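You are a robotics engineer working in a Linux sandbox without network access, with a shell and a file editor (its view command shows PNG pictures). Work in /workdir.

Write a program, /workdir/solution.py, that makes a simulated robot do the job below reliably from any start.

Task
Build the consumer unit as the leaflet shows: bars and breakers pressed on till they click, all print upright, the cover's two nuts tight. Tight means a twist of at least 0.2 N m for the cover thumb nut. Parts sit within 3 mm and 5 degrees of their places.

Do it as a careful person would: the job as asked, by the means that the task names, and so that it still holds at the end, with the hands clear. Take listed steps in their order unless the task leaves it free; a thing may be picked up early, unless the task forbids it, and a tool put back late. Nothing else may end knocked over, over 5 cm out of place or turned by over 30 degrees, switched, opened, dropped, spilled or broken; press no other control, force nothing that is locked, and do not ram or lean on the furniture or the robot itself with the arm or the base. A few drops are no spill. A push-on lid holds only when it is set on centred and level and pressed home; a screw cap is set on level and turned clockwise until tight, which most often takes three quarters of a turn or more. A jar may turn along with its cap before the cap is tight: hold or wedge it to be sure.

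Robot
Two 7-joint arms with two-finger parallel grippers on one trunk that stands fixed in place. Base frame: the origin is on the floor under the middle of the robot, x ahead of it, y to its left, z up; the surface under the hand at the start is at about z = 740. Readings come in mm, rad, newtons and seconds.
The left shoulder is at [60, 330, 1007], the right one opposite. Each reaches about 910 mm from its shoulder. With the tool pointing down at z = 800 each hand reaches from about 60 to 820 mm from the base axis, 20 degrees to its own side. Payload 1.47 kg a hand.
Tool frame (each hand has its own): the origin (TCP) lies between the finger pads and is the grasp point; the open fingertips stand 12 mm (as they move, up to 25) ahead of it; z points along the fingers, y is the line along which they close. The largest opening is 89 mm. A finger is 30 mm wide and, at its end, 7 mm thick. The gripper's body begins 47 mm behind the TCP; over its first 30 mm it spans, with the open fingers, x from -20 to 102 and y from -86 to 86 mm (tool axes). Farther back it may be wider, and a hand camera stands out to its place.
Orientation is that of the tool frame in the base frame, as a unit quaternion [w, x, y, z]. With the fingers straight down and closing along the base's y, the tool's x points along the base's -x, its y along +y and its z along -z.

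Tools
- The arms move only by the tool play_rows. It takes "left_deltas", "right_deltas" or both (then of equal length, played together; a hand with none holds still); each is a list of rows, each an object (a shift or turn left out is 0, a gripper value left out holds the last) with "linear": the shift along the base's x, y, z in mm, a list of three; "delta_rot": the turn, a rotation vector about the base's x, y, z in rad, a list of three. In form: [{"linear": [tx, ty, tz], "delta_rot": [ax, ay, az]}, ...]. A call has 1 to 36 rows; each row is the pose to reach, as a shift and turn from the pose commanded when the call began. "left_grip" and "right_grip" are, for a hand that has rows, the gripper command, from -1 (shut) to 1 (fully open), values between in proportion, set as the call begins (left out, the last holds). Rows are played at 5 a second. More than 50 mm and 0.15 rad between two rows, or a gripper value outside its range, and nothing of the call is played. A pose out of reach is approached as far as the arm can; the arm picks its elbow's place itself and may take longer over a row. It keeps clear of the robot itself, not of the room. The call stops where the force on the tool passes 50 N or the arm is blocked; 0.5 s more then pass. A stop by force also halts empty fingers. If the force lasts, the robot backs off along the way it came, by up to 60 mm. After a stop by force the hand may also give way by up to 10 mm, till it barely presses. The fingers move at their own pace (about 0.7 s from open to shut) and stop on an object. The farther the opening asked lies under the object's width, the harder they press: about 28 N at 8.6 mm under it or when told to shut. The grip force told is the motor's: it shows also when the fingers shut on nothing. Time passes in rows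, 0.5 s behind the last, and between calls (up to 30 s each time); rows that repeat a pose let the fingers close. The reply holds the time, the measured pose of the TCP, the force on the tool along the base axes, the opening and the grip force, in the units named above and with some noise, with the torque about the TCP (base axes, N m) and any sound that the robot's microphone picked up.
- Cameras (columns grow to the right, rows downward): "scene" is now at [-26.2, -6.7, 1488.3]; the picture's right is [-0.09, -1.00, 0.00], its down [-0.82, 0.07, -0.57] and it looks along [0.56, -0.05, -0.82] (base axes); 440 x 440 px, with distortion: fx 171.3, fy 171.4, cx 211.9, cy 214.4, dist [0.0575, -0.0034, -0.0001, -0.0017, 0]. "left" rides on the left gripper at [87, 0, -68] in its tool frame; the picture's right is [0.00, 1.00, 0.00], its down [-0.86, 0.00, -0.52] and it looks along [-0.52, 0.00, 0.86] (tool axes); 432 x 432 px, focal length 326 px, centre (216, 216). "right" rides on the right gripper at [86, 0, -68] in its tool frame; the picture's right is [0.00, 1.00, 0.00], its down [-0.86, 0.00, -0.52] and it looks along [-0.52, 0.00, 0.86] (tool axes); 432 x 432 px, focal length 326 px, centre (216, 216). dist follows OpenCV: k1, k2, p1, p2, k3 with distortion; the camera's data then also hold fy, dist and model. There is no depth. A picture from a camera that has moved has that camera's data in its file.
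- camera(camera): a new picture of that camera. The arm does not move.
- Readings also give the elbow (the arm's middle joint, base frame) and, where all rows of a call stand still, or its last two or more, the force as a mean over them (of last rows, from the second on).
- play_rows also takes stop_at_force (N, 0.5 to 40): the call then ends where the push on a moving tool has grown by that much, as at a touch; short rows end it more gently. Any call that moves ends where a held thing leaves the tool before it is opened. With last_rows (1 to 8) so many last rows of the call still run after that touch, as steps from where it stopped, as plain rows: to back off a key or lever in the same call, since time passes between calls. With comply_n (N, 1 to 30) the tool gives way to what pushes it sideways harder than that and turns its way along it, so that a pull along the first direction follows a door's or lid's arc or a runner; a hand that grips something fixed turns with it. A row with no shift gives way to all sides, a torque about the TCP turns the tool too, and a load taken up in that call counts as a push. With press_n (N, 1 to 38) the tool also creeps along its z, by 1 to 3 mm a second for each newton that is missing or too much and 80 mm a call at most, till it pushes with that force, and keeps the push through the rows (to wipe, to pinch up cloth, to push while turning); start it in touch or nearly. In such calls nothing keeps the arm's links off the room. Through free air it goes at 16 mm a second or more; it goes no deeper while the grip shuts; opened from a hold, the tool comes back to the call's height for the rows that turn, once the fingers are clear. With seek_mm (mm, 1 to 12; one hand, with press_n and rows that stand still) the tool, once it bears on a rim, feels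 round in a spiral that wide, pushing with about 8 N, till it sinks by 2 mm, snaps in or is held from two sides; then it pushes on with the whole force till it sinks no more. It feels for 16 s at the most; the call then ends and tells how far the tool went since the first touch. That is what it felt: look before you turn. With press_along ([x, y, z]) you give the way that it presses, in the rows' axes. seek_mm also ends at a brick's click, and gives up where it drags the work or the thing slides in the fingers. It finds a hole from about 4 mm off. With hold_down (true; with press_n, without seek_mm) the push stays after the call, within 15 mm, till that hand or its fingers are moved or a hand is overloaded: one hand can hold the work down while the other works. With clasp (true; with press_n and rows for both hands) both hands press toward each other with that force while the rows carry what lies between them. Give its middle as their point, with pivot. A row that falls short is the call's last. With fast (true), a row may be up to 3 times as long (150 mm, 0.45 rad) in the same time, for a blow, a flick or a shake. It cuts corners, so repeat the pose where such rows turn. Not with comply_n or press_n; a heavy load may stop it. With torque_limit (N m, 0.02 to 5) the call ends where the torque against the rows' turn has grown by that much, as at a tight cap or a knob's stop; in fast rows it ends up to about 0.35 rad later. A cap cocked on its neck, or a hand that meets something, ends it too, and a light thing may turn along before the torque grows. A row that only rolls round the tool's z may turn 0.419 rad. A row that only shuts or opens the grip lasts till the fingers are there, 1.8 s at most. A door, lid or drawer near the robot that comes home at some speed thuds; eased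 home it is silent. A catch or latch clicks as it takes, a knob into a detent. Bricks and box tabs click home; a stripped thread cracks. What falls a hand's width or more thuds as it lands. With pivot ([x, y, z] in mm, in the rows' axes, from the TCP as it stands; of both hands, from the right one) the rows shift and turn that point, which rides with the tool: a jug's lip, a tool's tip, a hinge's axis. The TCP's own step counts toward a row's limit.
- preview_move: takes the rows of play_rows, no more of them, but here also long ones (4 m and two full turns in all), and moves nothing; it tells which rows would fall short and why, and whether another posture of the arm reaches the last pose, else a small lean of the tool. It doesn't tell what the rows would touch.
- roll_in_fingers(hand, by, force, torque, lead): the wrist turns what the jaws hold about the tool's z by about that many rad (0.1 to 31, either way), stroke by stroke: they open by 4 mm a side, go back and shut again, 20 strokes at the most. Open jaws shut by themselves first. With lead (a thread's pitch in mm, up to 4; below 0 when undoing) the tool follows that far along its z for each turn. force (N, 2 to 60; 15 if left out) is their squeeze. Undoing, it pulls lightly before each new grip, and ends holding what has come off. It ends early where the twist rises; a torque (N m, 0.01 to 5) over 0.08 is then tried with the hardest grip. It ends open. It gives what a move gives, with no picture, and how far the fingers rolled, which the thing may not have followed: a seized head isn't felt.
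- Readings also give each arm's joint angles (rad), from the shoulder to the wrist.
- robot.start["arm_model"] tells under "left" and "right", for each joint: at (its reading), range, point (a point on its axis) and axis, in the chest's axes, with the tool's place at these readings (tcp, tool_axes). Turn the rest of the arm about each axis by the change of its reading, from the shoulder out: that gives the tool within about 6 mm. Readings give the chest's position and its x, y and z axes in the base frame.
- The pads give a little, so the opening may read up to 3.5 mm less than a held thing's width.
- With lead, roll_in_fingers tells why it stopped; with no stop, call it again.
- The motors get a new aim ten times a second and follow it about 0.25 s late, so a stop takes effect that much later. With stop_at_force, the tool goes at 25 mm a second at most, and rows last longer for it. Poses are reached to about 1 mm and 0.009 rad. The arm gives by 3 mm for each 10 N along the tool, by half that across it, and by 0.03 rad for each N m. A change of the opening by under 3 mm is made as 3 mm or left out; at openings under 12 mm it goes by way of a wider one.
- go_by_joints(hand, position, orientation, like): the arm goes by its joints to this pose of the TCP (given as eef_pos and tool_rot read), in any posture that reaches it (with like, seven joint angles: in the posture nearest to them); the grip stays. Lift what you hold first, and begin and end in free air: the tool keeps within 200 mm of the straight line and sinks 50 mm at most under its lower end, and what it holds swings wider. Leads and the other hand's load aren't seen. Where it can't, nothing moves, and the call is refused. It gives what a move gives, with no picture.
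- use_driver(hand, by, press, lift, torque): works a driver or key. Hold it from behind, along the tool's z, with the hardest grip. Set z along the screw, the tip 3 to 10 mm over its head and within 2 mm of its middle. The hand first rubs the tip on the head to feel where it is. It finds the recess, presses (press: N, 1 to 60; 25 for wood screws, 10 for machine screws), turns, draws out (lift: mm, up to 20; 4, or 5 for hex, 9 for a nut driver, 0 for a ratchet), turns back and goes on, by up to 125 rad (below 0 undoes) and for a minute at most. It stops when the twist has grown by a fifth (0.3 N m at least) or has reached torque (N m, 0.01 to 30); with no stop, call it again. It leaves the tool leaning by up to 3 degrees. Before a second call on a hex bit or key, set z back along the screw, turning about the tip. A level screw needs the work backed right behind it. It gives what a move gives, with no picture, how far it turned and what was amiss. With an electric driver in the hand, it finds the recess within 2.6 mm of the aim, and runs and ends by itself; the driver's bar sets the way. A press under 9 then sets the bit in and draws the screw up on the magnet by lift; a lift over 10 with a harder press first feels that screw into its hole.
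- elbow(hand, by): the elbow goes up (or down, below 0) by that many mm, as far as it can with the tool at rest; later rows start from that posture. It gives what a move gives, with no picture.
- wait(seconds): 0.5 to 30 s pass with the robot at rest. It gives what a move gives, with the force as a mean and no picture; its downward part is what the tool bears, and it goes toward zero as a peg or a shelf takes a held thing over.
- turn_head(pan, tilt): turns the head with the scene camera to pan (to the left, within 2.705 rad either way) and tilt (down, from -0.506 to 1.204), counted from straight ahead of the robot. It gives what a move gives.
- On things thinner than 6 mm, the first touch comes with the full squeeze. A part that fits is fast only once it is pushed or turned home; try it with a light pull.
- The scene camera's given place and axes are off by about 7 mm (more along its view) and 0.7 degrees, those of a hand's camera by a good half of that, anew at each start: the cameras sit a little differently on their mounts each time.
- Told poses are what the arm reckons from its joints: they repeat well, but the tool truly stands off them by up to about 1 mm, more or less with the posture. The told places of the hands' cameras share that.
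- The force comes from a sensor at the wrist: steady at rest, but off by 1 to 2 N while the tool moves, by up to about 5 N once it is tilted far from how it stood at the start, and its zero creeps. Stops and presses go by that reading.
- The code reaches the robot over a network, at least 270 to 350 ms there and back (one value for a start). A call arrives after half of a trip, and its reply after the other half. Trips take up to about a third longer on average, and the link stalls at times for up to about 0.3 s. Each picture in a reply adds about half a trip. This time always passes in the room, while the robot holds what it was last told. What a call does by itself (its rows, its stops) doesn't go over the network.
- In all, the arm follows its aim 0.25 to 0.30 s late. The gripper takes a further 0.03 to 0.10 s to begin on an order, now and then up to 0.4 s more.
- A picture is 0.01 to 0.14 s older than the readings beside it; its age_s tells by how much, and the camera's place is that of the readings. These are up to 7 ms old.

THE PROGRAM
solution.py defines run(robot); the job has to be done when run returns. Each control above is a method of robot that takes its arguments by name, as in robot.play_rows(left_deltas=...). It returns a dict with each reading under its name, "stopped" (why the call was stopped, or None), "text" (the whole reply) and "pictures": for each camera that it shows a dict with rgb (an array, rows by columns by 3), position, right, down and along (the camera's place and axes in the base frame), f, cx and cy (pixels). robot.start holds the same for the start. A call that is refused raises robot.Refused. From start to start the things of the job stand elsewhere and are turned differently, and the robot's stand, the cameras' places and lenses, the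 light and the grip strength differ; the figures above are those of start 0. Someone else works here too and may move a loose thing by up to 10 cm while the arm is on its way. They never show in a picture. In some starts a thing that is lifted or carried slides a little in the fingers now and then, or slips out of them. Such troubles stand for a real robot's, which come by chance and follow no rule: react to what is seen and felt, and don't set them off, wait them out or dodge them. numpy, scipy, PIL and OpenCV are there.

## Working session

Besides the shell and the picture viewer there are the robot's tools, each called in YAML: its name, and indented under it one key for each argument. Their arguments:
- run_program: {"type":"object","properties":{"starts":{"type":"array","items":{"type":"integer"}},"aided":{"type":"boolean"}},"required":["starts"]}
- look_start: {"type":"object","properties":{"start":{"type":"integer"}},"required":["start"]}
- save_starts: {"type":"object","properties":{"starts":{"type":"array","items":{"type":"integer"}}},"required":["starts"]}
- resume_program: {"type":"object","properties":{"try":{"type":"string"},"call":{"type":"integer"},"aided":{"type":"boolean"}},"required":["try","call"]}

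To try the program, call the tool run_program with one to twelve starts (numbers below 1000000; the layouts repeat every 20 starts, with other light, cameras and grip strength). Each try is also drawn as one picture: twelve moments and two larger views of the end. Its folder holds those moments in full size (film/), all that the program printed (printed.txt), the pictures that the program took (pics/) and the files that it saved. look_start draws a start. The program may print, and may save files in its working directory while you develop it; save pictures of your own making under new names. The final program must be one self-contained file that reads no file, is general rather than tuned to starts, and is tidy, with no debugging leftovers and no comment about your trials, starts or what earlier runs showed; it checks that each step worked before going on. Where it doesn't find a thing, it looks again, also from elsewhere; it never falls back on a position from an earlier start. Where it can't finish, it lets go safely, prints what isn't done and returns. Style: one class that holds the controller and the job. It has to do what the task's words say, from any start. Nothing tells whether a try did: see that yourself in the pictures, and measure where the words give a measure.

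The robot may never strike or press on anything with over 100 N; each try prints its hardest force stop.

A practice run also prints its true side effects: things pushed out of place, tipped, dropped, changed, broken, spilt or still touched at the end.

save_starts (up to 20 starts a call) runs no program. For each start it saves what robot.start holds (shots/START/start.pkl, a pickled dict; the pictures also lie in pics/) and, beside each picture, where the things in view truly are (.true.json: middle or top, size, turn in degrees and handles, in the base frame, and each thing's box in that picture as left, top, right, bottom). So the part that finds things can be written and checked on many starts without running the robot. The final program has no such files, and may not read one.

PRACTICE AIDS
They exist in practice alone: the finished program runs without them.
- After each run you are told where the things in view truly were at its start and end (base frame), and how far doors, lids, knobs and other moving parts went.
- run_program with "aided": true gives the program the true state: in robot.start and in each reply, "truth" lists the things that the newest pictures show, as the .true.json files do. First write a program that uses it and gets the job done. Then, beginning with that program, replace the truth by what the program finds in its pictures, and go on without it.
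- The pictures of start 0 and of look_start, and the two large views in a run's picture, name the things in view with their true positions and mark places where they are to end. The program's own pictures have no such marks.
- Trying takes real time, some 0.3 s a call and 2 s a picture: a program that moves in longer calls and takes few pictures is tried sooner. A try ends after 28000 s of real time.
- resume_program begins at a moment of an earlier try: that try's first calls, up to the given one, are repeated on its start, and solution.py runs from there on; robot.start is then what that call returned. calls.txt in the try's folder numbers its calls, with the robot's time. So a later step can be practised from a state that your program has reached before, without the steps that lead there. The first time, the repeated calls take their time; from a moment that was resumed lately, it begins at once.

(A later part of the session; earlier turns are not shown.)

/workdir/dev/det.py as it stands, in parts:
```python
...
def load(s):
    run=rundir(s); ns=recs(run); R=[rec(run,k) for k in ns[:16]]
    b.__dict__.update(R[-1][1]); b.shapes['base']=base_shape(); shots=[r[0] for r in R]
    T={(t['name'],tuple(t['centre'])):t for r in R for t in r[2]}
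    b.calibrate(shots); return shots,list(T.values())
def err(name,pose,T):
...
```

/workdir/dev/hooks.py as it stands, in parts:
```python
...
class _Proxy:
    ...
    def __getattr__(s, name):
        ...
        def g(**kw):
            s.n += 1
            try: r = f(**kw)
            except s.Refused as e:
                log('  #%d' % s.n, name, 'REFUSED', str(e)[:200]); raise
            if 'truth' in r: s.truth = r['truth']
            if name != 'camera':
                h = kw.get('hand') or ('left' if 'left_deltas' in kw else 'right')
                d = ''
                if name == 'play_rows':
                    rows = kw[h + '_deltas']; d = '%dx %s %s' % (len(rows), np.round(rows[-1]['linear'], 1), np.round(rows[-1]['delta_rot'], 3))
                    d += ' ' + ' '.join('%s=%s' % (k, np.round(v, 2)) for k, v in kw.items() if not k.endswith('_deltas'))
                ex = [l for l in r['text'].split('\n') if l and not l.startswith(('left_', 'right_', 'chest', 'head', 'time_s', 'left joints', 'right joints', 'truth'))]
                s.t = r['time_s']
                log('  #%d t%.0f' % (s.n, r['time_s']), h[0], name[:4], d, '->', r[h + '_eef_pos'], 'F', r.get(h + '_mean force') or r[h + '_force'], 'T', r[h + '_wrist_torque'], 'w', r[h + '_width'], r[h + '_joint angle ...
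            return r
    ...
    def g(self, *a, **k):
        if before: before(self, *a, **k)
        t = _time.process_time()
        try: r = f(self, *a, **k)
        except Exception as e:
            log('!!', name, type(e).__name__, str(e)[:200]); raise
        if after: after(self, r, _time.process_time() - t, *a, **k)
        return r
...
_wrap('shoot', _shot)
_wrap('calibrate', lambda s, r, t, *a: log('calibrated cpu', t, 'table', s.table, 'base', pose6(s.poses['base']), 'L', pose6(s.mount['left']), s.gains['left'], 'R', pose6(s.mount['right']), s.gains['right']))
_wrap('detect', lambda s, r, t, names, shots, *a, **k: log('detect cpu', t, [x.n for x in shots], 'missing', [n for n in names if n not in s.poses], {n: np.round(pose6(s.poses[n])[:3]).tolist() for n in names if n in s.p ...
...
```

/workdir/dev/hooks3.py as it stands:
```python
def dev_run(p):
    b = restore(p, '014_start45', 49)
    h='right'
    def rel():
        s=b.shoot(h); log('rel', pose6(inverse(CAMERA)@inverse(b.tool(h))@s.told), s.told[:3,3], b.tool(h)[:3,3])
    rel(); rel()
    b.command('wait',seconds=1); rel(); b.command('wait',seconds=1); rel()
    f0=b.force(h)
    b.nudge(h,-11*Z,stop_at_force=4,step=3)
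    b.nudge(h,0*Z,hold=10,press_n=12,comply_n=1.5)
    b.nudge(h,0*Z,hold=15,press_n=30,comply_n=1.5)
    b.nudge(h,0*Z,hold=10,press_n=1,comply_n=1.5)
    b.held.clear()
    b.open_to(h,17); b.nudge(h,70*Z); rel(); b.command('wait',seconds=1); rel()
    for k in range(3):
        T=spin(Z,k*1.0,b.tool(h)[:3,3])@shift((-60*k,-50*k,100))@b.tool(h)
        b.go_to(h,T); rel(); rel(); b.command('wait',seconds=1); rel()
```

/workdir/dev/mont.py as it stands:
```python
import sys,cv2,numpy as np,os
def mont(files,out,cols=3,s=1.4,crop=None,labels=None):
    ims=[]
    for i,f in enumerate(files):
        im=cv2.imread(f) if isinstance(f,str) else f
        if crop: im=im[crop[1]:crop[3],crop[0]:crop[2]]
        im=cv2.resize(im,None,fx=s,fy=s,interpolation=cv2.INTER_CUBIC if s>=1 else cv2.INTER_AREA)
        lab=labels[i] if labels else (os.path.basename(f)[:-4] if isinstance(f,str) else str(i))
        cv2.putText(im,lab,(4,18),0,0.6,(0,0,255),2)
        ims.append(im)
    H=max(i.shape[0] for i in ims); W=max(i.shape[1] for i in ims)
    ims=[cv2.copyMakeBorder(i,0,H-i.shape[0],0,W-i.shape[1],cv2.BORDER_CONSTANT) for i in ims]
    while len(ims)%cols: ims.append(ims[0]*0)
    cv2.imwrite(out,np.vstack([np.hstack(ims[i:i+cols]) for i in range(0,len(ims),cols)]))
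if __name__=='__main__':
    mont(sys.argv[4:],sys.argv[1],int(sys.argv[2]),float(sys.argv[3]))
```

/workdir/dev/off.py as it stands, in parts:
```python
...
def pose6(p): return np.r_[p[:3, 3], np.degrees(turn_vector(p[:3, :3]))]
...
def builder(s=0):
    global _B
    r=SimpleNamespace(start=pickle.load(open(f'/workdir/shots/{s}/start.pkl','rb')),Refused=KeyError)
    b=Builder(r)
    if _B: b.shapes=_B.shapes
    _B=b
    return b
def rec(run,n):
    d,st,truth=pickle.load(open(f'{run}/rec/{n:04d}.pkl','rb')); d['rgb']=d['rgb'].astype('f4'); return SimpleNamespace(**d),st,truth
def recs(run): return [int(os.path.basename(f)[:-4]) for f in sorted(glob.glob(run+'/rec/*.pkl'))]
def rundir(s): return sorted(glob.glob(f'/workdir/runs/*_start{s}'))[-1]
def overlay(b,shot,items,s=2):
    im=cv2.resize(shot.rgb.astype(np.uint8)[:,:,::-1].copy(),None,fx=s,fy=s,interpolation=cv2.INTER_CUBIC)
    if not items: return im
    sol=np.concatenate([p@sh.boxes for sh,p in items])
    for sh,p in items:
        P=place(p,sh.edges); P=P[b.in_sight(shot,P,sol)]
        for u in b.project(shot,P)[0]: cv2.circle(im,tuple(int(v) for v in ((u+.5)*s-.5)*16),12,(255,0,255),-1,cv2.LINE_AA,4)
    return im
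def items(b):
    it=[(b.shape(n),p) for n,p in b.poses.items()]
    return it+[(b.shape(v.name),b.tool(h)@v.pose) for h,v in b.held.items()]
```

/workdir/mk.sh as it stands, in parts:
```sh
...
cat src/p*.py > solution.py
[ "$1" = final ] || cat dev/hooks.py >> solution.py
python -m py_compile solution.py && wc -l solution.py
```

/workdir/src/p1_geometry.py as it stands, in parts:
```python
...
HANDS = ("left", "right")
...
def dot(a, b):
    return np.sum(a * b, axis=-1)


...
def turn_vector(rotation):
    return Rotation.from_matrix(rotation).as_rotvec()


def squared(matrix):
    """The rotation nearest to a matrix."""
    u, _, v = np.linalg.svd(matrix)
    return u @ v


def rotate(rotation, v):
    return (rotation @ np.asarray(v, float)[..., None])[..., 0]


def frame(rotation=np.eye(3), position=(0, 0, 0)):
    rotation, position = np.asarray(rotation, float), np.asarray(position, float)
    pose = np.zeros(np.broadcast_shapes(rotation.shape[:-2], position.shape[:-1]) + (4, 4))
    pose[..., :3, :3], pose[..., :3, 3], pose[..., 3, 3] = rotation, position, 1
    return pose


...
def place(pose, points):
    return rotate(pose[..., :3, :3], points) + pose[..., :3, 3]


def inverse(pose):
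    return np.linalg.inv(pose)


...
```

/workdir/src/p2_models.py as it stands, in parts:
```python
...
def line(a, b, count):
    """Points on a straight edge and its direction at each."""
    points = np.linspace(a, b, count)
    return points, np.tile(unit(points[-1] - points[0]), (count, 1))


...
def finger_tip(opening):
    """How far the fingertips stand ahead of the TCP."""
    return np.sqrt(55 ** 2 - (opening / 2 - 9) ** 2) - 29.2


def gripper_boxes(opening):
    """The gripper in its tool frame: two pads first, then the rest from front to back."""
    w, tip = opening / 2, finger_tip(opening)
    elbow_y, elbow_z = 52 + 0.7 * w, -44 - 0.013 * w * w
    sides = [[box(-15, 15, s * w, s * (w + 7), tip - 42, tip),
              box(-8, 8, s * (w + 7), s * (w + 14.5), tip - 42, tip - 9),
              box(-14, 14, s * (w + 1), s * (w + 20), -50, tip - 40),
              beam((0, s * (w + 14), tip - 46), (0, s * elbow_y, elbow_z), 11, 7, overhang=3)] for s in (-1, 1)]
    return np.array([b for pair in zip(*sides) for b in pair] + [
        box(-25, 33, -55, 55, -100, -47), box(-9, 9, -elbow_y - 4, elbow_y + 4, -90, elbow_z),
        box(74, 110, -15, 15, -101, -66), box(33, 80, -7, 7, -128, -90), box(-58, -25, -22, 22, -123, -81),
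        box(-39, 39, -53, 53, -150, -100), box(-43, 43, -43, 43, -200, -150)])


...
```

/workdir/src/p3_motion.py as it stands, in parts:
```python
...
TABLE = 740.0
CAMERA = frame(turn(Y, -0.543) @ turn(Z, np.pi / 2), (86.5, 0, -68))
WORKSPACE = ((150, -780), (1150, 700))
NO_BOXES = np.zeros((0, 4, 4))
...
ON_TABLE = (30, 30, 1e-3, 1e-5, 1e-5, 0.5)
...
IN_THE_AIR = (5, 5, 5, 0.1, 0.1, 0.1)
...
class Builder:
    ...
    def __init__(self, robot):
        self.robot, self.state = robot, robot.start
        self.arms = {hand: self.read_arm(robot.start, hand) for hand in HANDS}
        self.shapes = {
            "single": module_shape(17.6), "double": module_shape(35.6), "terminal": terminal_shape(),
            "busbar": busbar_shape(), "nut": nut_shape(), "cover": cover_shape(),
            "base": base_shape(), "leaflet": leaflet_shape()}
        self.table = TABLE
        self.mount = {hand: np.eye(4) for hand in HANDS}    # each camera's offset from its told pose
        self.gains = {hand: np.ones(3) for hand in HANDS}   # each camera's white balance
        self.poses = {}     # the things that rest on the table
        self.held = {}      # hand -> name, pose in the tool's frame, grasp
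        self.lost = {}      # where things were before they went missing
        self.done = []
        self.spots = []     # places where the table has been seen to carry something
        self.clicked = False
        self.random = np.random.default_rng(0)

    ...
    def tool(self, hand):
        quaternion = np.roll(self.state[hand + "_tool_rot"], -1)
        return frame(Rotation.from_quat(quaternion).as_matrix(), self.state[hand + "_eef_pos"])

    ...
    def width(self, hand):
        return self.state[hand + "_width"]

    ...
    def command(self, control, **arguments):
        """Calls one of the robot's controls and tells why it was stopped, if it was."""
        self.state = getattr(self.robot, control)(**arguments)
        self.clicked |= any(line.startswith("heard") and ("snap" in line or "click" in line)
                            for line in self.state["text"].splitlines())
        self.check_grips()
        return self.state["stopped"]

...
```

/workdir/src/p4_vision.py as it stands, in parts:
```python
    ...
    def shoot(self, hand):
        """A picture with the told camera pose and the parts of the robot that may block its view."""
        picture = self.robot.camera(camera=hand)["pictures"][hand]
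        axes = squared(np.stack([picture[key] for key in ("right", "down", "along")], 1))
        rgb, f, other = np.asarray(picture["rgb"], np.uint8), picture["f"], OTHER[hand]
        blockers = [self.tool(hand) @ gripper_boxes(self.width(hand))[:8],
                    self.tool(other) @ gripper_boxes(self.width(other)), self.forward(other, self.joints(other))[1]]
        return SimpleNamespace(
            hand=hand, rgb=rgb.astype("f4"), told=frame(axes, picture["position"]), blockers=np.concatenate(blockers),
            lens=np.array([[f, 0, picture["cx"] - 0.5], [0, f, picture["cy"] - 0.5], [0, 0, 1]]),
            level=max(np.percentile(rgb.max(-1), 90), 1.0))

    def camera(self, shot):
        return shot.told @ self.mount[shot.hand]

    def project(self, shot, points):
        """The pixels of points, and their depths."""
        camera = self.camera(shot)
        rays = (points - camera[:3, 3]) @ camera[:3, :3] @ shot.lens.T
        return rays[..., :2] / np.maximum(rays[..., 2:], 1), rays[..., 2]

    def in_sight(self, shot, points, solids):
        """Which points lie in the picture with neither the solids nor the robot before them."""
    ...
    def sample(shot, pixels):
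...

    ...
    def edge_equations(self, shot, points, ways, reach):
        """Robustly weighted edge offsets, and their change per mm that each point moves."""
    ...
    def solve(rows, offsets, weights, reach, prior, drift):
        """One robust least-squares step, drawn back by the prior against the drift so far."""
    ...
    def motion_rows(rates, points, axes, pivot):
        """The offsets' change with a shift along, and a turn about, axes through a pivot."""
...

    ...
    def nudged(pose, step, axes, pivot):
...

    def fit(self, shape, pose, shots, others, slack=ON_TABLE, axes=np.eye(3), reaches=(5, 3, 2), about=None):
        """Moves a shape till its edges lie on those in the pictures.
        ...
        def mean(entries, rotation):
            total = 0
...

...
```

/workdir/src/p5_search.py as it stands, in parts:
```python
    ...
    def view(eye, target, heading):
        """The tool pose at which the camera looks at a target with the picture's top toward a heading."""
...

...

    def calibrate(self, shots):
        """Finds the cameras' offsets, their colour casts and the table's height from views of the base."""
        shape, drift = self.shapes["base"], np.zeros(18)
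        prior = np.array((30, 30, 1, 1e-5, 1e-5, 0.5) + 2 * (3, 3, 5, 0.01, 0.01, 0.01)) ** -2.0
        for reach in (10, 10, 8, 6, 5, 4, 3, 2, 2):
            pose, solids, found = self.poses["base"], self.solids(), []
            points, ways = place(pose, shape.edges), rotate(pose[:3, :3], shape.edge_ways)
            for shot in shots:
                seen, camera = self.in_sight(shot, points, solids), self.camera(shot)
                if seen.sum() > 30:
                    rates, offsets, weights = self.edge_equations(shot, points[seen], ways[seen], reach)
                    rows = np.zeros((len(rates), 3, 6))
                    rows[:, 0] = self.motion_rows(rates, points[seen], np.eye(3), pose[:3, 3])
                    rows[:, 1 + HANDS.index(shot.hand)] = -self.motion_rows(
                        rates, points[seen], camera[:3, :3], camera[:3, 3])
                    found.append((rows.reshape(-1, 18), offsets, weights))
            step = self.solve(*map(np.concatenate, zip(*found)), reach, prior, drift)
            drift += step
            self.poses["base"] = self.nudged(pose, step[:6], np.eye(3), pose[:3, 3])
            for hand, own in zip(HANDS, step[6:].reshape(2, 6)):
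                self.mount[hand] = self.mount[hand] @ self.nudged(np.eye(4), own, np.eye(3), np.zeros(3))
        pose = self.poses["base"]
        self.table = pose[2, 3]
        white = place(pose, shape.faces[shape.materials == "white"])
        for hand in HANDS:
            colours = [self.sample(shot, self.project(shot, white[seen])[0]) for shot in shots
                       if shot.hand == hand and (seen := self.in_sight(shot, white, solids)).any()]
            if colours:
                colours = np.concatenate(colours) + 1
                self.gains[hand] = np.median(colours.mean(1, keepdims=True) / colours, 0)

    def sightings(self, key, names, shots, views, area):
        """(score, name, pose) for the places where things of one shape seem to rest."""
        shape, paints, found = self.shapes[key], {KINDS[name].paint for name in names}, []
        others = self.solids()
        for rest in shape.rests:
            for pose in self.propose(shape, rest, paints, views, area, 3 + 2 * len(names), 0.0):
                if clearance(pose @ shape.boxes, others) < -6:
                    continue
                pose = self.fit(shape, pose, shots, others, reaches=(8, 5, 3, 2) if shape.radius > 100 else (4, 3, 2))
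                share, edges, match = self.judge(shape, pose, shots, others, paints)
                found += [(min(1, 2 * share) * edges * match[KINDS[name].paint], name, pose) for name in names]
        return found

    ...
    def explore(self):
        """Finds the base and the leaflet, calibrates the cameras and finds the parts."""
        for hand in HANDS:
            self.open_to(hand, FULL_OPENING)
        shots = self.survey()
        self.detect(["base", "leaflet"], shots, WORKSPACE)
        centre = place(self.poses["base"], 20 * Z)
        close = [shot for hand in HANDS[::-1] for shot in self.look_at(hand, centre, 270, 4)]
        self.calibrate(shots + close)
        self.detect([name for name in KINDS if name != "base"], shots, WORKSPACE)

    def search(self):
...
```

```bash
cd /workdir && grep -v " shot" runs/015_start45/log.txt | cut -c1-300
```

```text
rel [ 0.03 -0.11  0.45 -0.03  0.12 -0.04] [491.1  12.8 854.8] [499.1 -72.6 786.5]
rel [ 0.03 -0.06  0.37 -0.02  0.13 -0.04] [491.1  12.8 854.9] [499.1 -72.6 786.5]
  #52 t131 r wait  -> [499.0, -72.4, 786.6] F [-0.05, -0.42, -0.46] T [0.03, -0.03, 0.0] w 12.000 [0.452, 0.386, 0.08, 2.114, -0.059, 0.614, -1.068] 
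rel [ 0.11  0.07  0.56 -0.02  0.13 -0.04] [491.1  12.8 854.9] [499.  -72.4 786.6]
  #54 t133 r wait  -> [499.0, -72.4, 786.6] F [-0.01, -0.39, -0.54] T [0.05, 0.0, 0.0] w 12.000 [0.452, 0.386, 0.08, 2.114, -0.059, 0.614, -1.068] 
rel [ 0.11  0.07  0.56 -0.02  0.12 -0.04] [491.1  12.8 854.9] [499.  -72.4 786.6]
  #56 t136 r play 4x [ -0.  -0. -11.] [0. 0. 0.] stop_at_force=4 -> [499.9, -72.6, 778.7] F [-0.1, -0.5, -0.7] T [0.07, -0.02, 0.0] w 12.000  stopped in row 4 (right hand): the force on the tool changed by as much as was asked; the commanded pose now lies on the row's line, as far along as the tool 
  #57 t139 r play 11x [0. 0. 0.] [0. 0. 0.] press_n=12 comply_n=1.5 -> [500.2, -72.5, 774.6] F [-1.41, -2.14, 9.35] T [0.12, 0.02, 0.01] w 12.000  
  #58 t143 r play 16x [0. 0. 0.] [0. 0. 0.] press_n=30 comply_n=1.5 -> [500.1, -72.9, 773.5] F [-2.04, -2.21, 27.48] T [0.15, 0.14, 0.0] w 12.000  heard: snap
  #59 t146 r play 11x [0. 0. 0.] [0. 0. 0.] press_n=1 comply_n=1.5 -> [497.2, -74.5, 773.5] F [2.77, 1.18, 4.21] T [0.13, -0.01, -0.02] w 12.000  
  #60 t148 r play 1x [0. 0. 0.] [0. 0. 0.] right_grip=-0.62 -> [496.5, -75.6, 772.4] F [0.13, 0.09, 0.78] T [0.1, 0.0, 0.0] w 17.200  
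  #61 t149 r play 3x [ 0.  0. 70.] [0. 0. 0.]  -> [496.5, -75.9, 842.6] F [-0.2, -0.5, 0.2] T [0.07, -0.02, 0.0] w 17.200  
rel [ 0.6   0.18  0.67 -0.03  0.01 -0.01] [490.4   9.9 910.1] [496.5 -75.9 842.6]
  #63 t152 r wait  -> [496.5, -75.7, 842.2] F [0.02, -0.59, 0.11] T [0.12, 0.0, -0.01] w 17.200 [0.426, 0.278, 0.106, 2.075, -0.044, 0.787, -1.086] 
rel [ 0.59  0.45  0.6  -0.03  0.01 -0.02] [490.4   9.9 909.9] [496.5 -75.7 842.2]
  #65 t154 r go_b  -> [496.0, -75.2, 942.8] F [0.3, -0.5, 0.4] T [0.06, 0.03, 0.01] w 17.200 [0.414, 0.134, 0.122, 1.951, -0.021, 1.049, -1.1] 
rel [ 0.53  0.43  1.43 -0.12 -0.   -0.15] [ 489.9    9.9 1009.9] [496.  -75.2 942.8]
rel [ 0.63  0.33  1.6  -0.13 -0.03 -0.15] [ 490.     9.9 1009.7] [496.  -75.2 942.8]
  #68 t157 r wait  -> [496.1, -75.5, 942.1] F [0.15, -0.64, 0.04] T [0.1, 0.03, -0.01] w 17.200 [0.414, 0.136, 0.12, 1.95, -0.021, 1.051, -1.1] 
rel [ 0.56  0.65  0.84 -0.05  0.01 -0.04] [ 490.     9.8 1009.7] [496.1 -75.5 942.1]
  #70 t160 r go_b  -> [505.9, -153.2, 1042.5] F [-0.1, -0.4, -0.1] T [0.06, -0.01, -0.01] w 17.200 [-0.56, -0.003, 0.935, 1.827, 0.003, 1.312, -2.269] 
rel [-0.22  0.31  0.9  -0.01 -0.02 -0.02] [ 430.2 -112.4 1109.6] [ 505.9 -153.2 1042.5]
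rel [-0.22  0.26  0.99  0.   -0.03 -0.  ] [ 430.2 -112.4 1109.5] [ 505.9 -153.2 1042.5]
  #73 t163 r wait  -> [505.8, -153.1, 1042.3] F [-0.07, -0.42, -0.02] T [0.03, -0.04, -0.01] w 17.200 [-0.56, -0.003, 0.935, 1.827, 0.003, 1.312, -2.265] 
rel [-0.2   0.24  0.94 -0.11 -0.01  0.01] [ 430.2 -112.3 1109.5] [ 505.8 -153.1 1042.3]
  #75 t169 r go_b  -> [646.5, -220.4, 1142.9] F [-0.3, -0.6, 0.5] T [0.09, -0.03, 0.0] w 17.200 [0.227, 0.649, -0.11, 0.607, 0.073, 1.885, 1.801] 
rel [-0.43 -0.96  0.62  0.06 -0.05 -0.05] [ 640.8 -307.5 1209.5] [ 646.5 -220.4 1142.9]
rel [-0.53 -1.    0.71  0.06 -0.03 -0.06] [ 640.9 -307.5 1209.4] [ 646.5 -220.4 1142.9]
  #78 t172 r wait  -> [646.7, -220.5, 1142.4] F [-0.13, -0.47, 0.18] T [0.07, 0.01, -0.01] w 17.200 [0.225, 0.649, -0.11, 0.607, 0.073, 1.885, 1.801] 
rel [-0.33 -0.62  0.24  0.06 -0.04 -0.06] [ 640.9 -307.5 1209.5] [ 646.7 -220.5 1142.4]
END sim 172 real 52 cpu 1 calls 79
```

```bash
cd /workdir/dev && rm hooks3.py && cat > fing.py <<'E'
"""learn the open fingers' silhouette lines (tool frame) from the calibrations of many starts"""
from off import *
from scipy.optimize import least_squares
b=builder(); D=[]
for run in sorted(glob.glob('/workdir/runs/01[23]_*')):
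    ns=recs(run)[:16]
    if len(ns)<16: continue
    R=[rec(run,k) for k in ns]; b.__dict__.update(R[-1][1]); shots=[r[0] for r in R]; b.calibrate(shots)
    for h in HANDS:
        own=[s for s in shots if s.hand==h]
        im=np.mean([s.rgb/s.level for s in own],0)*200
        D.append((run[-2:]+h[0],im.astype('f4'),b.mount[h].copy(),own[0].lens))
pickle.dump(D,open('/tmp/fing.pkl','wb')); print(len(D))
ims=[cv2.resize(((d[1]/255)**.6*255).clip(0,255).astype('u1')[250:,:,::-1],None,fx=2,fy=2,interpolation=cv2.INTER_CUBIC) for d in D[:6]]
mont(ims,'/tmp/m.png',2,1,labels=[d[0] for d in D[:6]])
E
python fing.py
```

```text
22
```

View /tmp/m.png

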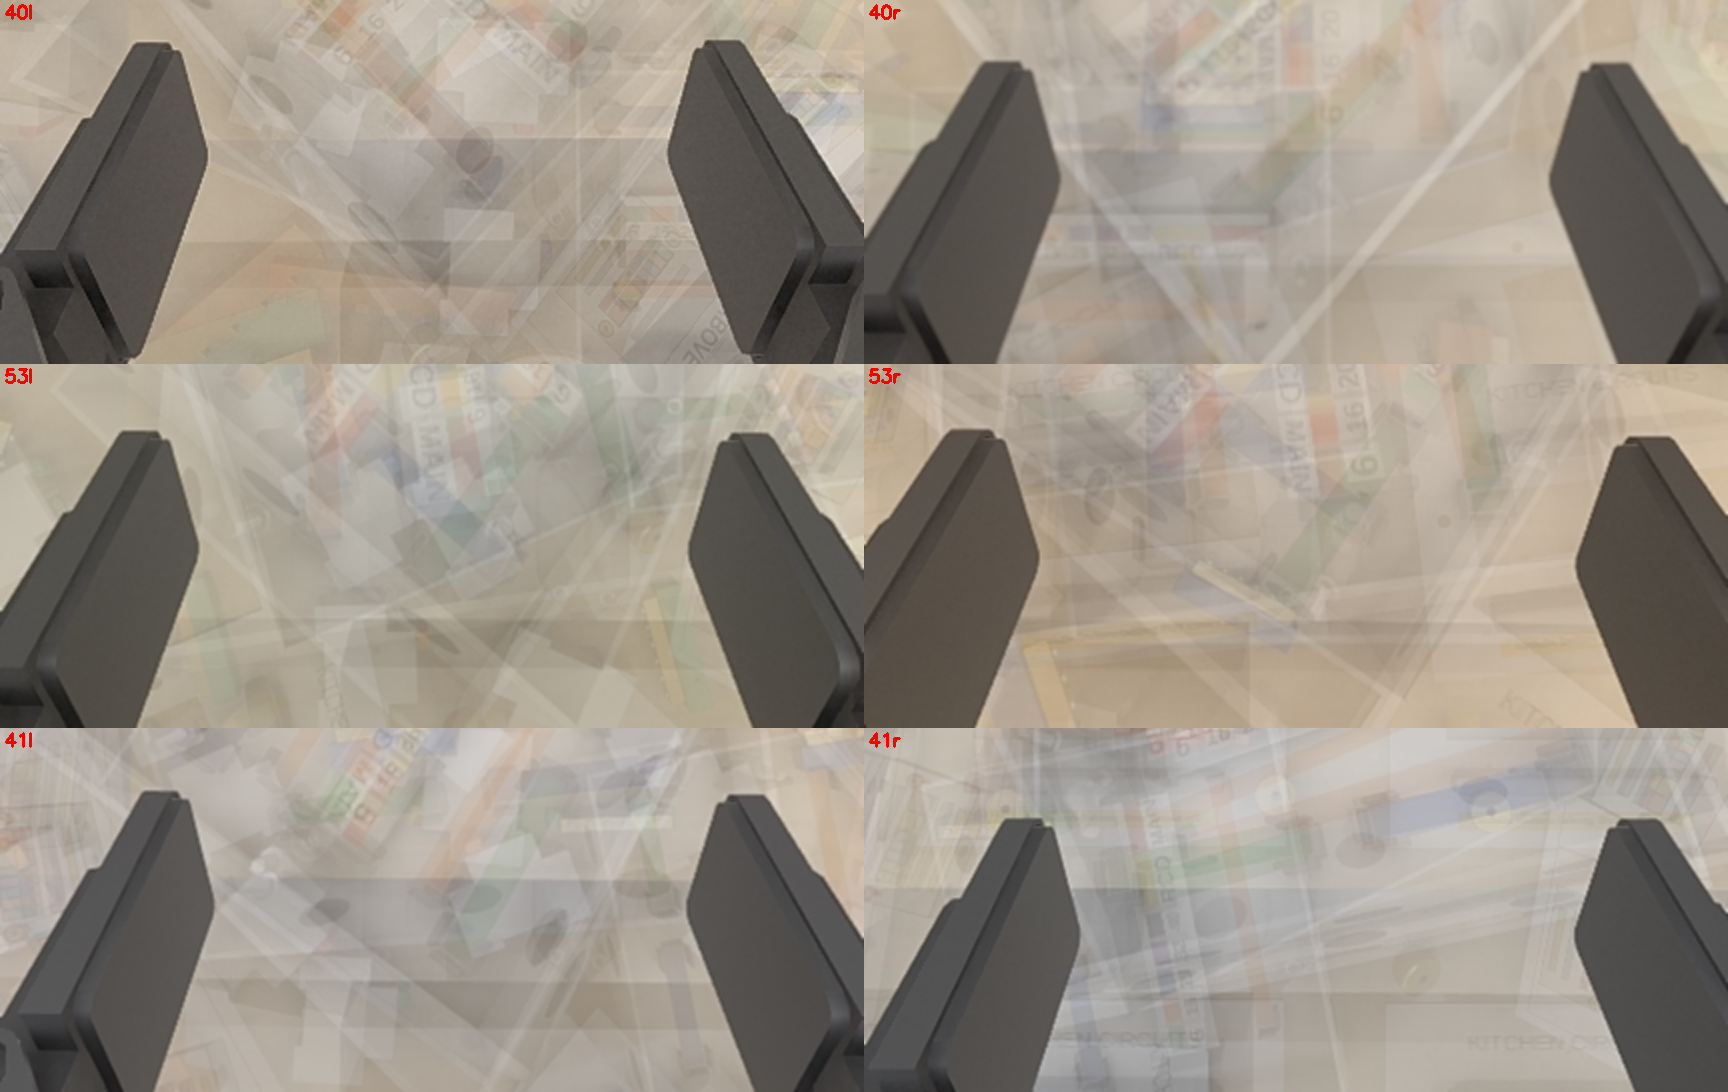

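```bash
cd /workdir/dev && cat > fing2.py <<'E'
from off import *
b=builder(); D=pickle.load(open('/tmp/fing.pkl','rb')); w=88.8/2
def marks(p):
    za,xb,zc,xd,yo=p; L=[]
    for s in(-1,1):
        L+=[line((xb,s*(w+3),za),(xb,s*(w+6),za),6),line((xb,s*(w+yo),za-2),(xb,s*(w+yo),za-12),10),
            line((-10,s*w,zc),(10,s*w,zc),12),line((xd,s*w,zc-5),(xd,s*w,zc-28),14)]
    return map(np.concatenate,zip(*L))
p=np.array([12.,14.5,11.5,-14.5,7]); M=[d[2].copy() for d in D]
for it in range(12):
    reach=(10,8,6,4,3,2,2,2,2,2,2,2)[it]
    P,W=marks(p); dP=[(next(marks(p+.01*e))-P)/.01 for e in np.eye(5)]
    n=5+6*len(D); N=np.zeros((n,n)); g=np.zeros(n); res=[]
    for i,d in enumerate(D):
        shot=SimpleNamespace(hand='left',rgb=d[1],told=CAMERA,lens=d[3],level=200); b.mount['left']=M[i]; c=b.camera(shot)
        r,o,wt=b.edge_equations(shot,P,W,reach); wt=wt/(1+(o/reach*2)**2)
        J=np.zeros((len(P),n)); J[:,:5]=np.stack([dot(r,q) for q in dP],1); J[:,5+6*i:11+6*i]=-b.motion_rows(r,P,c[:3,:3],c[:3,3])
        N+=(J.T*wt)@J*10; g+=(J.T*wt)@o*10; res.append(o)
        dr=inverse(d[2])@M[i]; dr=np.r_[dr[:3,3],turn_vector(dr[:3,:3])]; pr=np.array([1.5,1.5,1.5,.004,.004,.003])**-2.
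        k=slice(5+6*i,11+6*i); N[k,k]+=np.diag(pr); g[k]-=pr*dr
    N[:5,:5]+=np.eye(5)*np.array([1e-3,1e-3,1e-3,1e-3,1e-3 if it>4 else 1e4]); x=np.linalg.solve(N,g); p=p+x[:5]
    for i in range(len(D)): M[i]=M[i]@b.nudged(np.eye(4),x[5+6*i:11+6*i],np.eye(3),np.zeros(3))
    print(p,np.std(res))
print(np.mean(res,0)); A=np.array([pose6(inverse(d[2])@m) for d,m in zip(D,M)]); print(A[::2].mean(0),A[1::2].mean(0),A.std(0)); print(A); print(finger_tip(88.8))
E
python fing2.py
```

```text
[  9.17  15.73  10.05 -14.51   7.  ] 2.757358585614285
[  9.07  15.69   9.95 -14.59   7.  ] 0.5853292213295436
[  9.12  15.74  10.02 -14.53   7.  ] 0.4904413729172277
[  9.2   15.79  10.1  -14.46   7.  ] 0.3556764046273237
[  9.23  15.82  10.15 -14.41   7.  ] 0.23240185860404253
[  8.87  16.2   10.17 -14.39   6.73] 0.19761574820279765
[  8.84  16.22  10.18 -14.39   6.72] 0.202715661786711
[  8.83  16.23  10.18 -14.39   6.71] 0.19442152820759906
[  8.82  16.23  10.18 -14.39   6.71] 0.19382043940618135
[  8.83  16.24  10.18 -14.39   6.71] 0.20006543260392498
[  8.83  16.23  10.18 -14.39   6.71] 0.19787048787191497
[  8.83  16.23  10.18 -14.39   6.71] 0.1983733507049029
[-0.02 -0.03 -0.03 -0.03 -0.03  0.04  0.02 -0.01 -0.02 -0.03 -0.02 -0.03 -0.02 -0.02 -0.03 -0.03  0.02  0.02  0.    0.01  0.01  0.01 -0.01 -0.01 -0.   -0.01 -0.02 -0.04 -0.03 -0.03 -0.03 -0.01 -0.02
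 -0.02  0.   -0.02 -0.01 -0.01  0.12  0.19  0.28 -0.18  0.02  0.01  0.01  0.04  0.06 -0.12 -0.03 -0.04 -0.04 -0.04 -0.02 -0.03 -0.01 -0.01 -0.06 -0.12 -0.03 -0.02 -0.01  0.   -0.01 -0.01  0.01 -0.01
  0.01  0.02  0.01  0.02  0.04  0.04  0.04  0.06  0.05  0.04  0.04  0.02  0.02  0.02 -0.07 -0.07 -0.05 -0.23]
[-0.36  0.17  0.33 -0.01  0.08 -0.05] [ 0.32 -0.17 -0.33 -0.01 -0.11  0.01] [0.83 0.71 0.57 0.2  0.16 0.11]
[[-0.57 -0.26 -0.24 -0.17  0.12 -0.04]
 [ 2.15  0.37 -0.51  0.32 -0.46 -0.16]
 [-0.49  0.35  0.17  0.02  0.09 -0.08]
 [ 0.04 -0.32 -0.71 -0.03 -0.05 -0.09]
 [-0.6  -0.37  1.49 -0.07  0.07  0.02]
 [ 0.28  0.39  0.37  0.01 -0.1   0.32]
 [-0.27 -0.25  0.12 -0.18  0.15 -0.04]
 [ 0.86  0.64  0.17  0.23 -0.19  0.01]
 [-0.38  0.56  0.88  0.24  0.08 -0.13]
 [ 0.13 -0.32  0.08 -0.27 -0.02 -0.12]
 [-0.59  0.1   0.03  0.1   0.08  0.01]
 [-0.38  0.19 -1.08  0.28 -0.02 -0.02]
 [-0.37  0.36 -0.1  -0.16  0.09 -0.03]
 [-1.46  0.8  -0.66  0.21  0.18  0.23]
 [-0.04  0.74  0.65  0.14  0.02 -0.08]
 [ 0.11 -0.05 -0.48 -0.16 -0.15  0.04]
 [ 0.01 -0.06 -0.24 -0.21  0.06 -0.03]
 [ 1.38 -2.55 -0.51 -0.4  -0.19  0.02]
 [ 0.68  0.01  0.41 -0.06 -0.14 -0.12]
 [-0.69  0.06  0.12 -0.13  0.07 -0.09]
 [-1.32  0.64  0.43  0.21  0.22 -0.02]
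 [ 1.16 -1.04 -0.41 -0.16 -0.26 -0.01]]
12.893229859444144
```

```bash
cd /workdir && python - <<'E'
import re
def sub(f,a,b,n=1):
    s=open(f).read(); assert s.count(a)>=1,(f,a); open(f,'w').write(s.replace(a,b) if n==0 else s.replace(a,b,n))
import glob
P={k:glob.glob(f'src/p{k}*')[0] for k in range(1,8)}
sub(P[4],'''        """A picture with the told camera pose and the parts of the robot that may block its view."""
        picture = self.robot.camera(camera=hand)["pictures"][hand]
        axes = squared(np.stack([picture[key] for key in ("right", "down", "along")], 1))
''','''        """A picture with the tool's pose and the parts of the robot that may block the view."""
        self.command("wait", seconds=0.5)
        picture = self.robot.camera(camera=hand)["pictures"][hand]
''')
sub(P[4],'told=frame(axes, picture["position"])','tool=self.tool(hand)')
sub(P[4],'shot.told @ self.mount','shot.tool @ self.mount')
sub(P[3],'''{hand: np.eye(4) for hand in HANDS}    # each camera's offset from its told pose''','''{hand: CAMERA for hand in HANDS}       # each camera's pose on its gripper''')
sub(P[3],'(86.5, 0, -68)','(86.3, 0, -67.4)')
sub(P[2],'''def gripper_boxes(opening):''','''def finger_outline(opening):
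    """The edges that the fully open fingers show their camera, in the tool's frame."""
    w, lines = opening / 2, []
    for s in (-1, 1):
        lines += [line((16, s * (w + 3), 9.5), (16, s * (w + 6), 9.5), 6),
                  line((16, s * (w + 6.7), 7.5), (16, s * (w + 6.7), -2.5), 10),
                  line((-10, s * w, 10.85), (10, s * w, 10.85), 12),
                  line((-14.6, s * w, 6), (-14.6, s * w, -14), 14)]
    return tuple(map(np.concatenate, zip(*lines)))


def gripper_boxes(opening):''')
s=open(P[5]).read()
a=s.index('    def calibrate'); b=s.index('    def sightings')
s=s[:a]+'''    def calibrate(self, shots):
        """Finds where the cameras sit, and the table's height, from views of the base and the open fingers."""
        def equations(shot, points, ways, reach, of_base):
            camera = self.camera(shot)
            rates, offsets, weights = self.edge_equations(shot, points, ways, reach)
            rows = np.zeros((len(rates), 3, 6))
            rows[:, 0] = of_base * self.motion_rows(rates, points, np.eye(3), pose[:3, 3])
            rows[:, 1 + HANDS.index(shot.hand)] = -self.motion_rows(rates, points, camera[:3, :3], camera[:3, 3])
            return rows.reshape(-1, 18), offsets, weights * (1 if of_base else 20)

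        shape, drift, blends = self.shapes["base"], np.zeros(18), []
        for hand in HANDS:
            own = [shot for shot in shots if shot.hand == hand]
            blends.append(SimpleNamespace(hand=hand, tool=np.eye(4), lens=own[0].lens, level=1.0,
                                          rgb=sum(shot.rgb / np.float32(shot.level) for shot in own) / len(own)))
        prior = np.array((30, 30, 1, 1e-5, 1e-5, 0.5) + 2 * (3, 3, 5, 0.01, 0.01, 0.01)) ** -2.0
        for turn_number, reach in enumerate((10, 10, 8, 6, 4, 9, 5, 3, 2, 2)):
            pose, solids = self.poses["base"], self.solids()
            points, ways = place(pose, shape.edges), rotate(pose[:3, :3], shape.edge_ways)
            found = [equations(shot, points[seen], ways[seen], reach, True)
                     for shot in shots if (seen := self.in_sight(shot, points, solids)).any()]
            if turn_number >= 5:
                found += [equations(blend, *finger_outline(self.width(blend.hand)), reach, False) for blend in blends]
            step = self.solve(*map(np.concatenate, zip(*found)), reach, prior, drift)
            drift += step
            self.poses["base"] = self.nudged(pose, step[:6], np.eye(3), pose[:3, 3])
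            for hand, own in zip(HANDS, step[6:].reshape(2, 6)):
                self.mount[hand] = self.mount[hand] @ self.nudged(np.eye(4), own, np.eye(3), np.zeros(3))
        self.table = self.poses["base"][2, 3]

    def balance(self, shots):
        """Takes each camera's colour cast from the white of the base."""
        shape = self.shapes["base"]
        white = place(self.poses["base"], shape.faces[shape.materials == "white"])
        for hand in HANDS:
            colours = [self.sample(shot, self.project(shot, white[seen])[0]) for shot in shots
                       if shot.hand == hand and (seen := self.in_sight(shot, white, self.solids())).any()]
            if colours:
                colours = np.concatenate(colours) + 1
                self.gains[hand] = np.median(colours.mean(1, keepdims=True) / colours, 0)

'''+s[b:]
s=s.replace('''        self.calibrate(shots + close)
''','''        self.calibrate(shots + close)
        self.balance(shots + close)
''')
open(P[5],'w').write(s)
sub('dev/off.py',"d['rgb']=d['rgb'].astype('f4'); return","""d['rgb']=d['rgb'].astype('f4')
    if 'told' in d:
        d['tool']=d['told']@inverse(CAMERA); st['mount']={h:CAMERA@m for h,m in st['mount'].items()}
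    return""")
sub('dev/hooks.py',"pose6(s.mount['left'])","pose6(inverse(CAMERA)@s.mount['left'])")
sub('dev/hooks.py',"pose6(s.mount['right'])","pose6(inverse(CAMERA)@s.mount['right'])")
sub('dev/hooks.py',"if name != 'camera':","if name == 'wait' and kw['seconds'] == 0.5: s.t = r['time_s']\n            elif name != 'camera':")
sub('dev/det.py',"b.calibrate(shots);","b.calibrate(shots); b.balance(shots);")
E
cat > dev/t10.py <<'E'
from off import *
import det
b=det.b
for s in (40,41,42,43,44,45,46,47,48,49,53):
    shots,T=det.load(s); t=[t for t in T if 'base' in t['name']][0]
    Z_=[]
    for sh in shots:
        if b.in_sight(sh,place(b.poses['base'],b.shapes['base'].edges),b.solids()).sum()>300:
            c=b.camera(sh); p=b.fit(b.shapes['base'],b.poses['base'],[sh],b.solids('base'),(9,9,9,.1,.1,.1),reaches=(3,2,2))
            Z_.append((p[:3,3]-b.poses['base'][:3,3])@c[:3,:3])
    print(s,b.poses['base'][:3,3]-(t['centre'][0],t['centre'][1],740),np.std(Z_,0),*[pose6(inverse(CAMERA)@b.mount[h]) for h in HANDS])
E
cd dev; python t10.py
```

```text
40 [ 0.49  1.02 -1.18] [0.8  0.55 0.58] [-1.08  1.32 -7.57 -0.39  0.07  0.25] [-1.95  0.38 -0.67  0.23  0.11 -0.16]
41 [-0.94 -0.41 -0.51] [0.46 0.29 0.59] [-4.06 -1.05 -4.8   0.1   0.14 -0.36] [-5.39 -3.62  0.49  0.35 -0.16 -0.16]
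42 [ 0.5  -0.13 -1.26] [0.29 0.19 0.23] [ 4.79  1.86  6.86 -0.12 -0.2   0.13] [ 0.05  1.3   2.86  0.11 -0.12 -0.07]
43 [-0.66 -0.23 -0.87] [0.21 0.42 0.73] [ 3.7   2.39  1.54  0.67 -0.14  0.17] [2.1  2.92 6.76 0.05 0.29 0.21]
44 [ 0.13 -0.26 -0.78] [0.26 0.29 0.45] [-3.46 -1.98 -7.04  0.19 -0.11 -0.11] [ 1.02 -0.76 -2.89  0.66  0.36 -0.04]Traceback (most recent call last):
  File "/workdir/dev/t10.py", line 5, in <module>
    shots,T=det.load(s); t=[t for t in T if 'base' in t['name']][0]
            ~~~~~~~~^^^
  File "/workdir/dev/det.py", line 10, in load
    b.calibrate(shots); b.balance(shots); return shots,list(T.values())
    ~~~~~~~~~~~^^^^^^^
  File "/workdir/solution.py", line 1042, in calibrate
    for hand in HANDS:
    
IndexError: list index out of range
```

```bash
cd /workdir/dev && sed -i "s#    run=rundir(s); ns=recs(run); R=#    run=[r for r in sorted(glob.glob(f'/workdir/runs/*_start{s}')) if len(recs(r))>=16 and recs(r)[0]<10][-1]; ns=recs(run); R=#" det.py && python t10.py && cat > t11.py <<'E'
# terminal screws: look at close views with recalibrated cameras
from off import *
import det
b=det.b; ims=[]
for s,ns in ((45,(76,85,92)),(47,(78,87,93))):
    det.load(s); M=dict(b.mount); run=f'/workdir/runs/014_start{s}'
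    for n in ns:
        shot,st,truth=rec(run,n); b.__dict__.update(st); b.mount=M
        if b.held: h,v=list(b.held.items())[0]; g=b.tool(h)@v.pose; sl=IN_THE_AIR
        else: g=b.poses['earth bar']; sl=ON_TABLE
        p=b.fit(b.shape('earth bar'),g,[shot],NO_BOXES,sl,reaches=(8,5,3,2,2))
        c=b.project(shot,place(p,b.shape('earth bar').centre)[None])[0][0].astype(int)
        im=overlay(b,shot,[(b.shape('earth bar'),p)],4); im=cv2.getRectSubPix(im,(640,860),(float(c[0]*4),float(c[1]*4))); ims.append(im)
mont(ims,'/tmp/m.png',3,1)
E
python t11.py
```

```text
40 [ 0.49  1.02 -1.18] [0.8  0.55 0.58] [-1.08  1.32 -7.57 -0.39  0.07  0.25] [-1.95  0.38 -0.67  0.23  0.11 -0.16]
41 [-0.94 -0.41 -0.51] [0.46 0.29 0.59] [-4.06 -1.05 -4.8   0.1   0.14 -0.36] [-5.39 -3.62  0.49  0.35 -0.16 -0.16]
42 [ 0.5  -0.13 -1.26] [0.29 0.19 0.23] [ 4.79  1.86  6.86 -0.12 -0.2   0.13] [ 0.05  1.3   2.86  0.11 -0.12 -0.07]
43 [-0.66 -0.23 -0.87] [0.21 0.42 0.73] [ 3.7   2.39  1.54  0.67 -0.14  0.17] [2.1  2.92 6.76 0.05 0.29 0.21]
44 [ 0.13 -0.26 -0.78] [0.26 0.29 0.45] [-3.46 -1.98 -7.04  0.19 -0.11 -0.11] [ 1.02 -0.76 -2.89  0.66  0.36 -0.04]
45 [ 0.06 -0.09 -0.87] [0.41 0.54 0.63] [-4.81 -1.79  8.93  0.29  0.12  0.27] [ 2.71  3.01  0.43 -0.36  0.31  0.42]
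46 [-0.65 -0.47 -1.08] [0.31 0.37 0.59] [-2.43  1.58 -0.3  -0.16 -0.06 -0.3 ] [-2.03 -2.45  3.68  0.25  0.35 -0.16]
47 [-1.27 -1.05 -1.17] [0.36 0.87 0.53] [-0.46 -2.5   5.82  0.39  0.    0.01] [ 2.59  0.66  0.11  0.06 -0.23  0.14]
48 [-0.69 -0.08 -0.35] [0.25 0.38 0.44] [-3.85 -4.35  7.97 -0.09  0.01  0.32] [ 4.02  0.61  3.03 -0.01 -0.03 -0.25]
49 [-0.58 -0.09 -0.52] [0.69 0.38 0.42] [ 3.88  1.24 -6.43  0.2   0.03 -0.16] [ 4.14  1.9   7.28  0.09  0.04 -0.39]
53 [ 0.05  0.22 -0.72] [0.37 0.2  0.44] [-1.06 -0.69 -0.62  0.13 -0.45 -0.04] [-1.61  1.12  9.99 -0.02 -0.31 -0.53]
```

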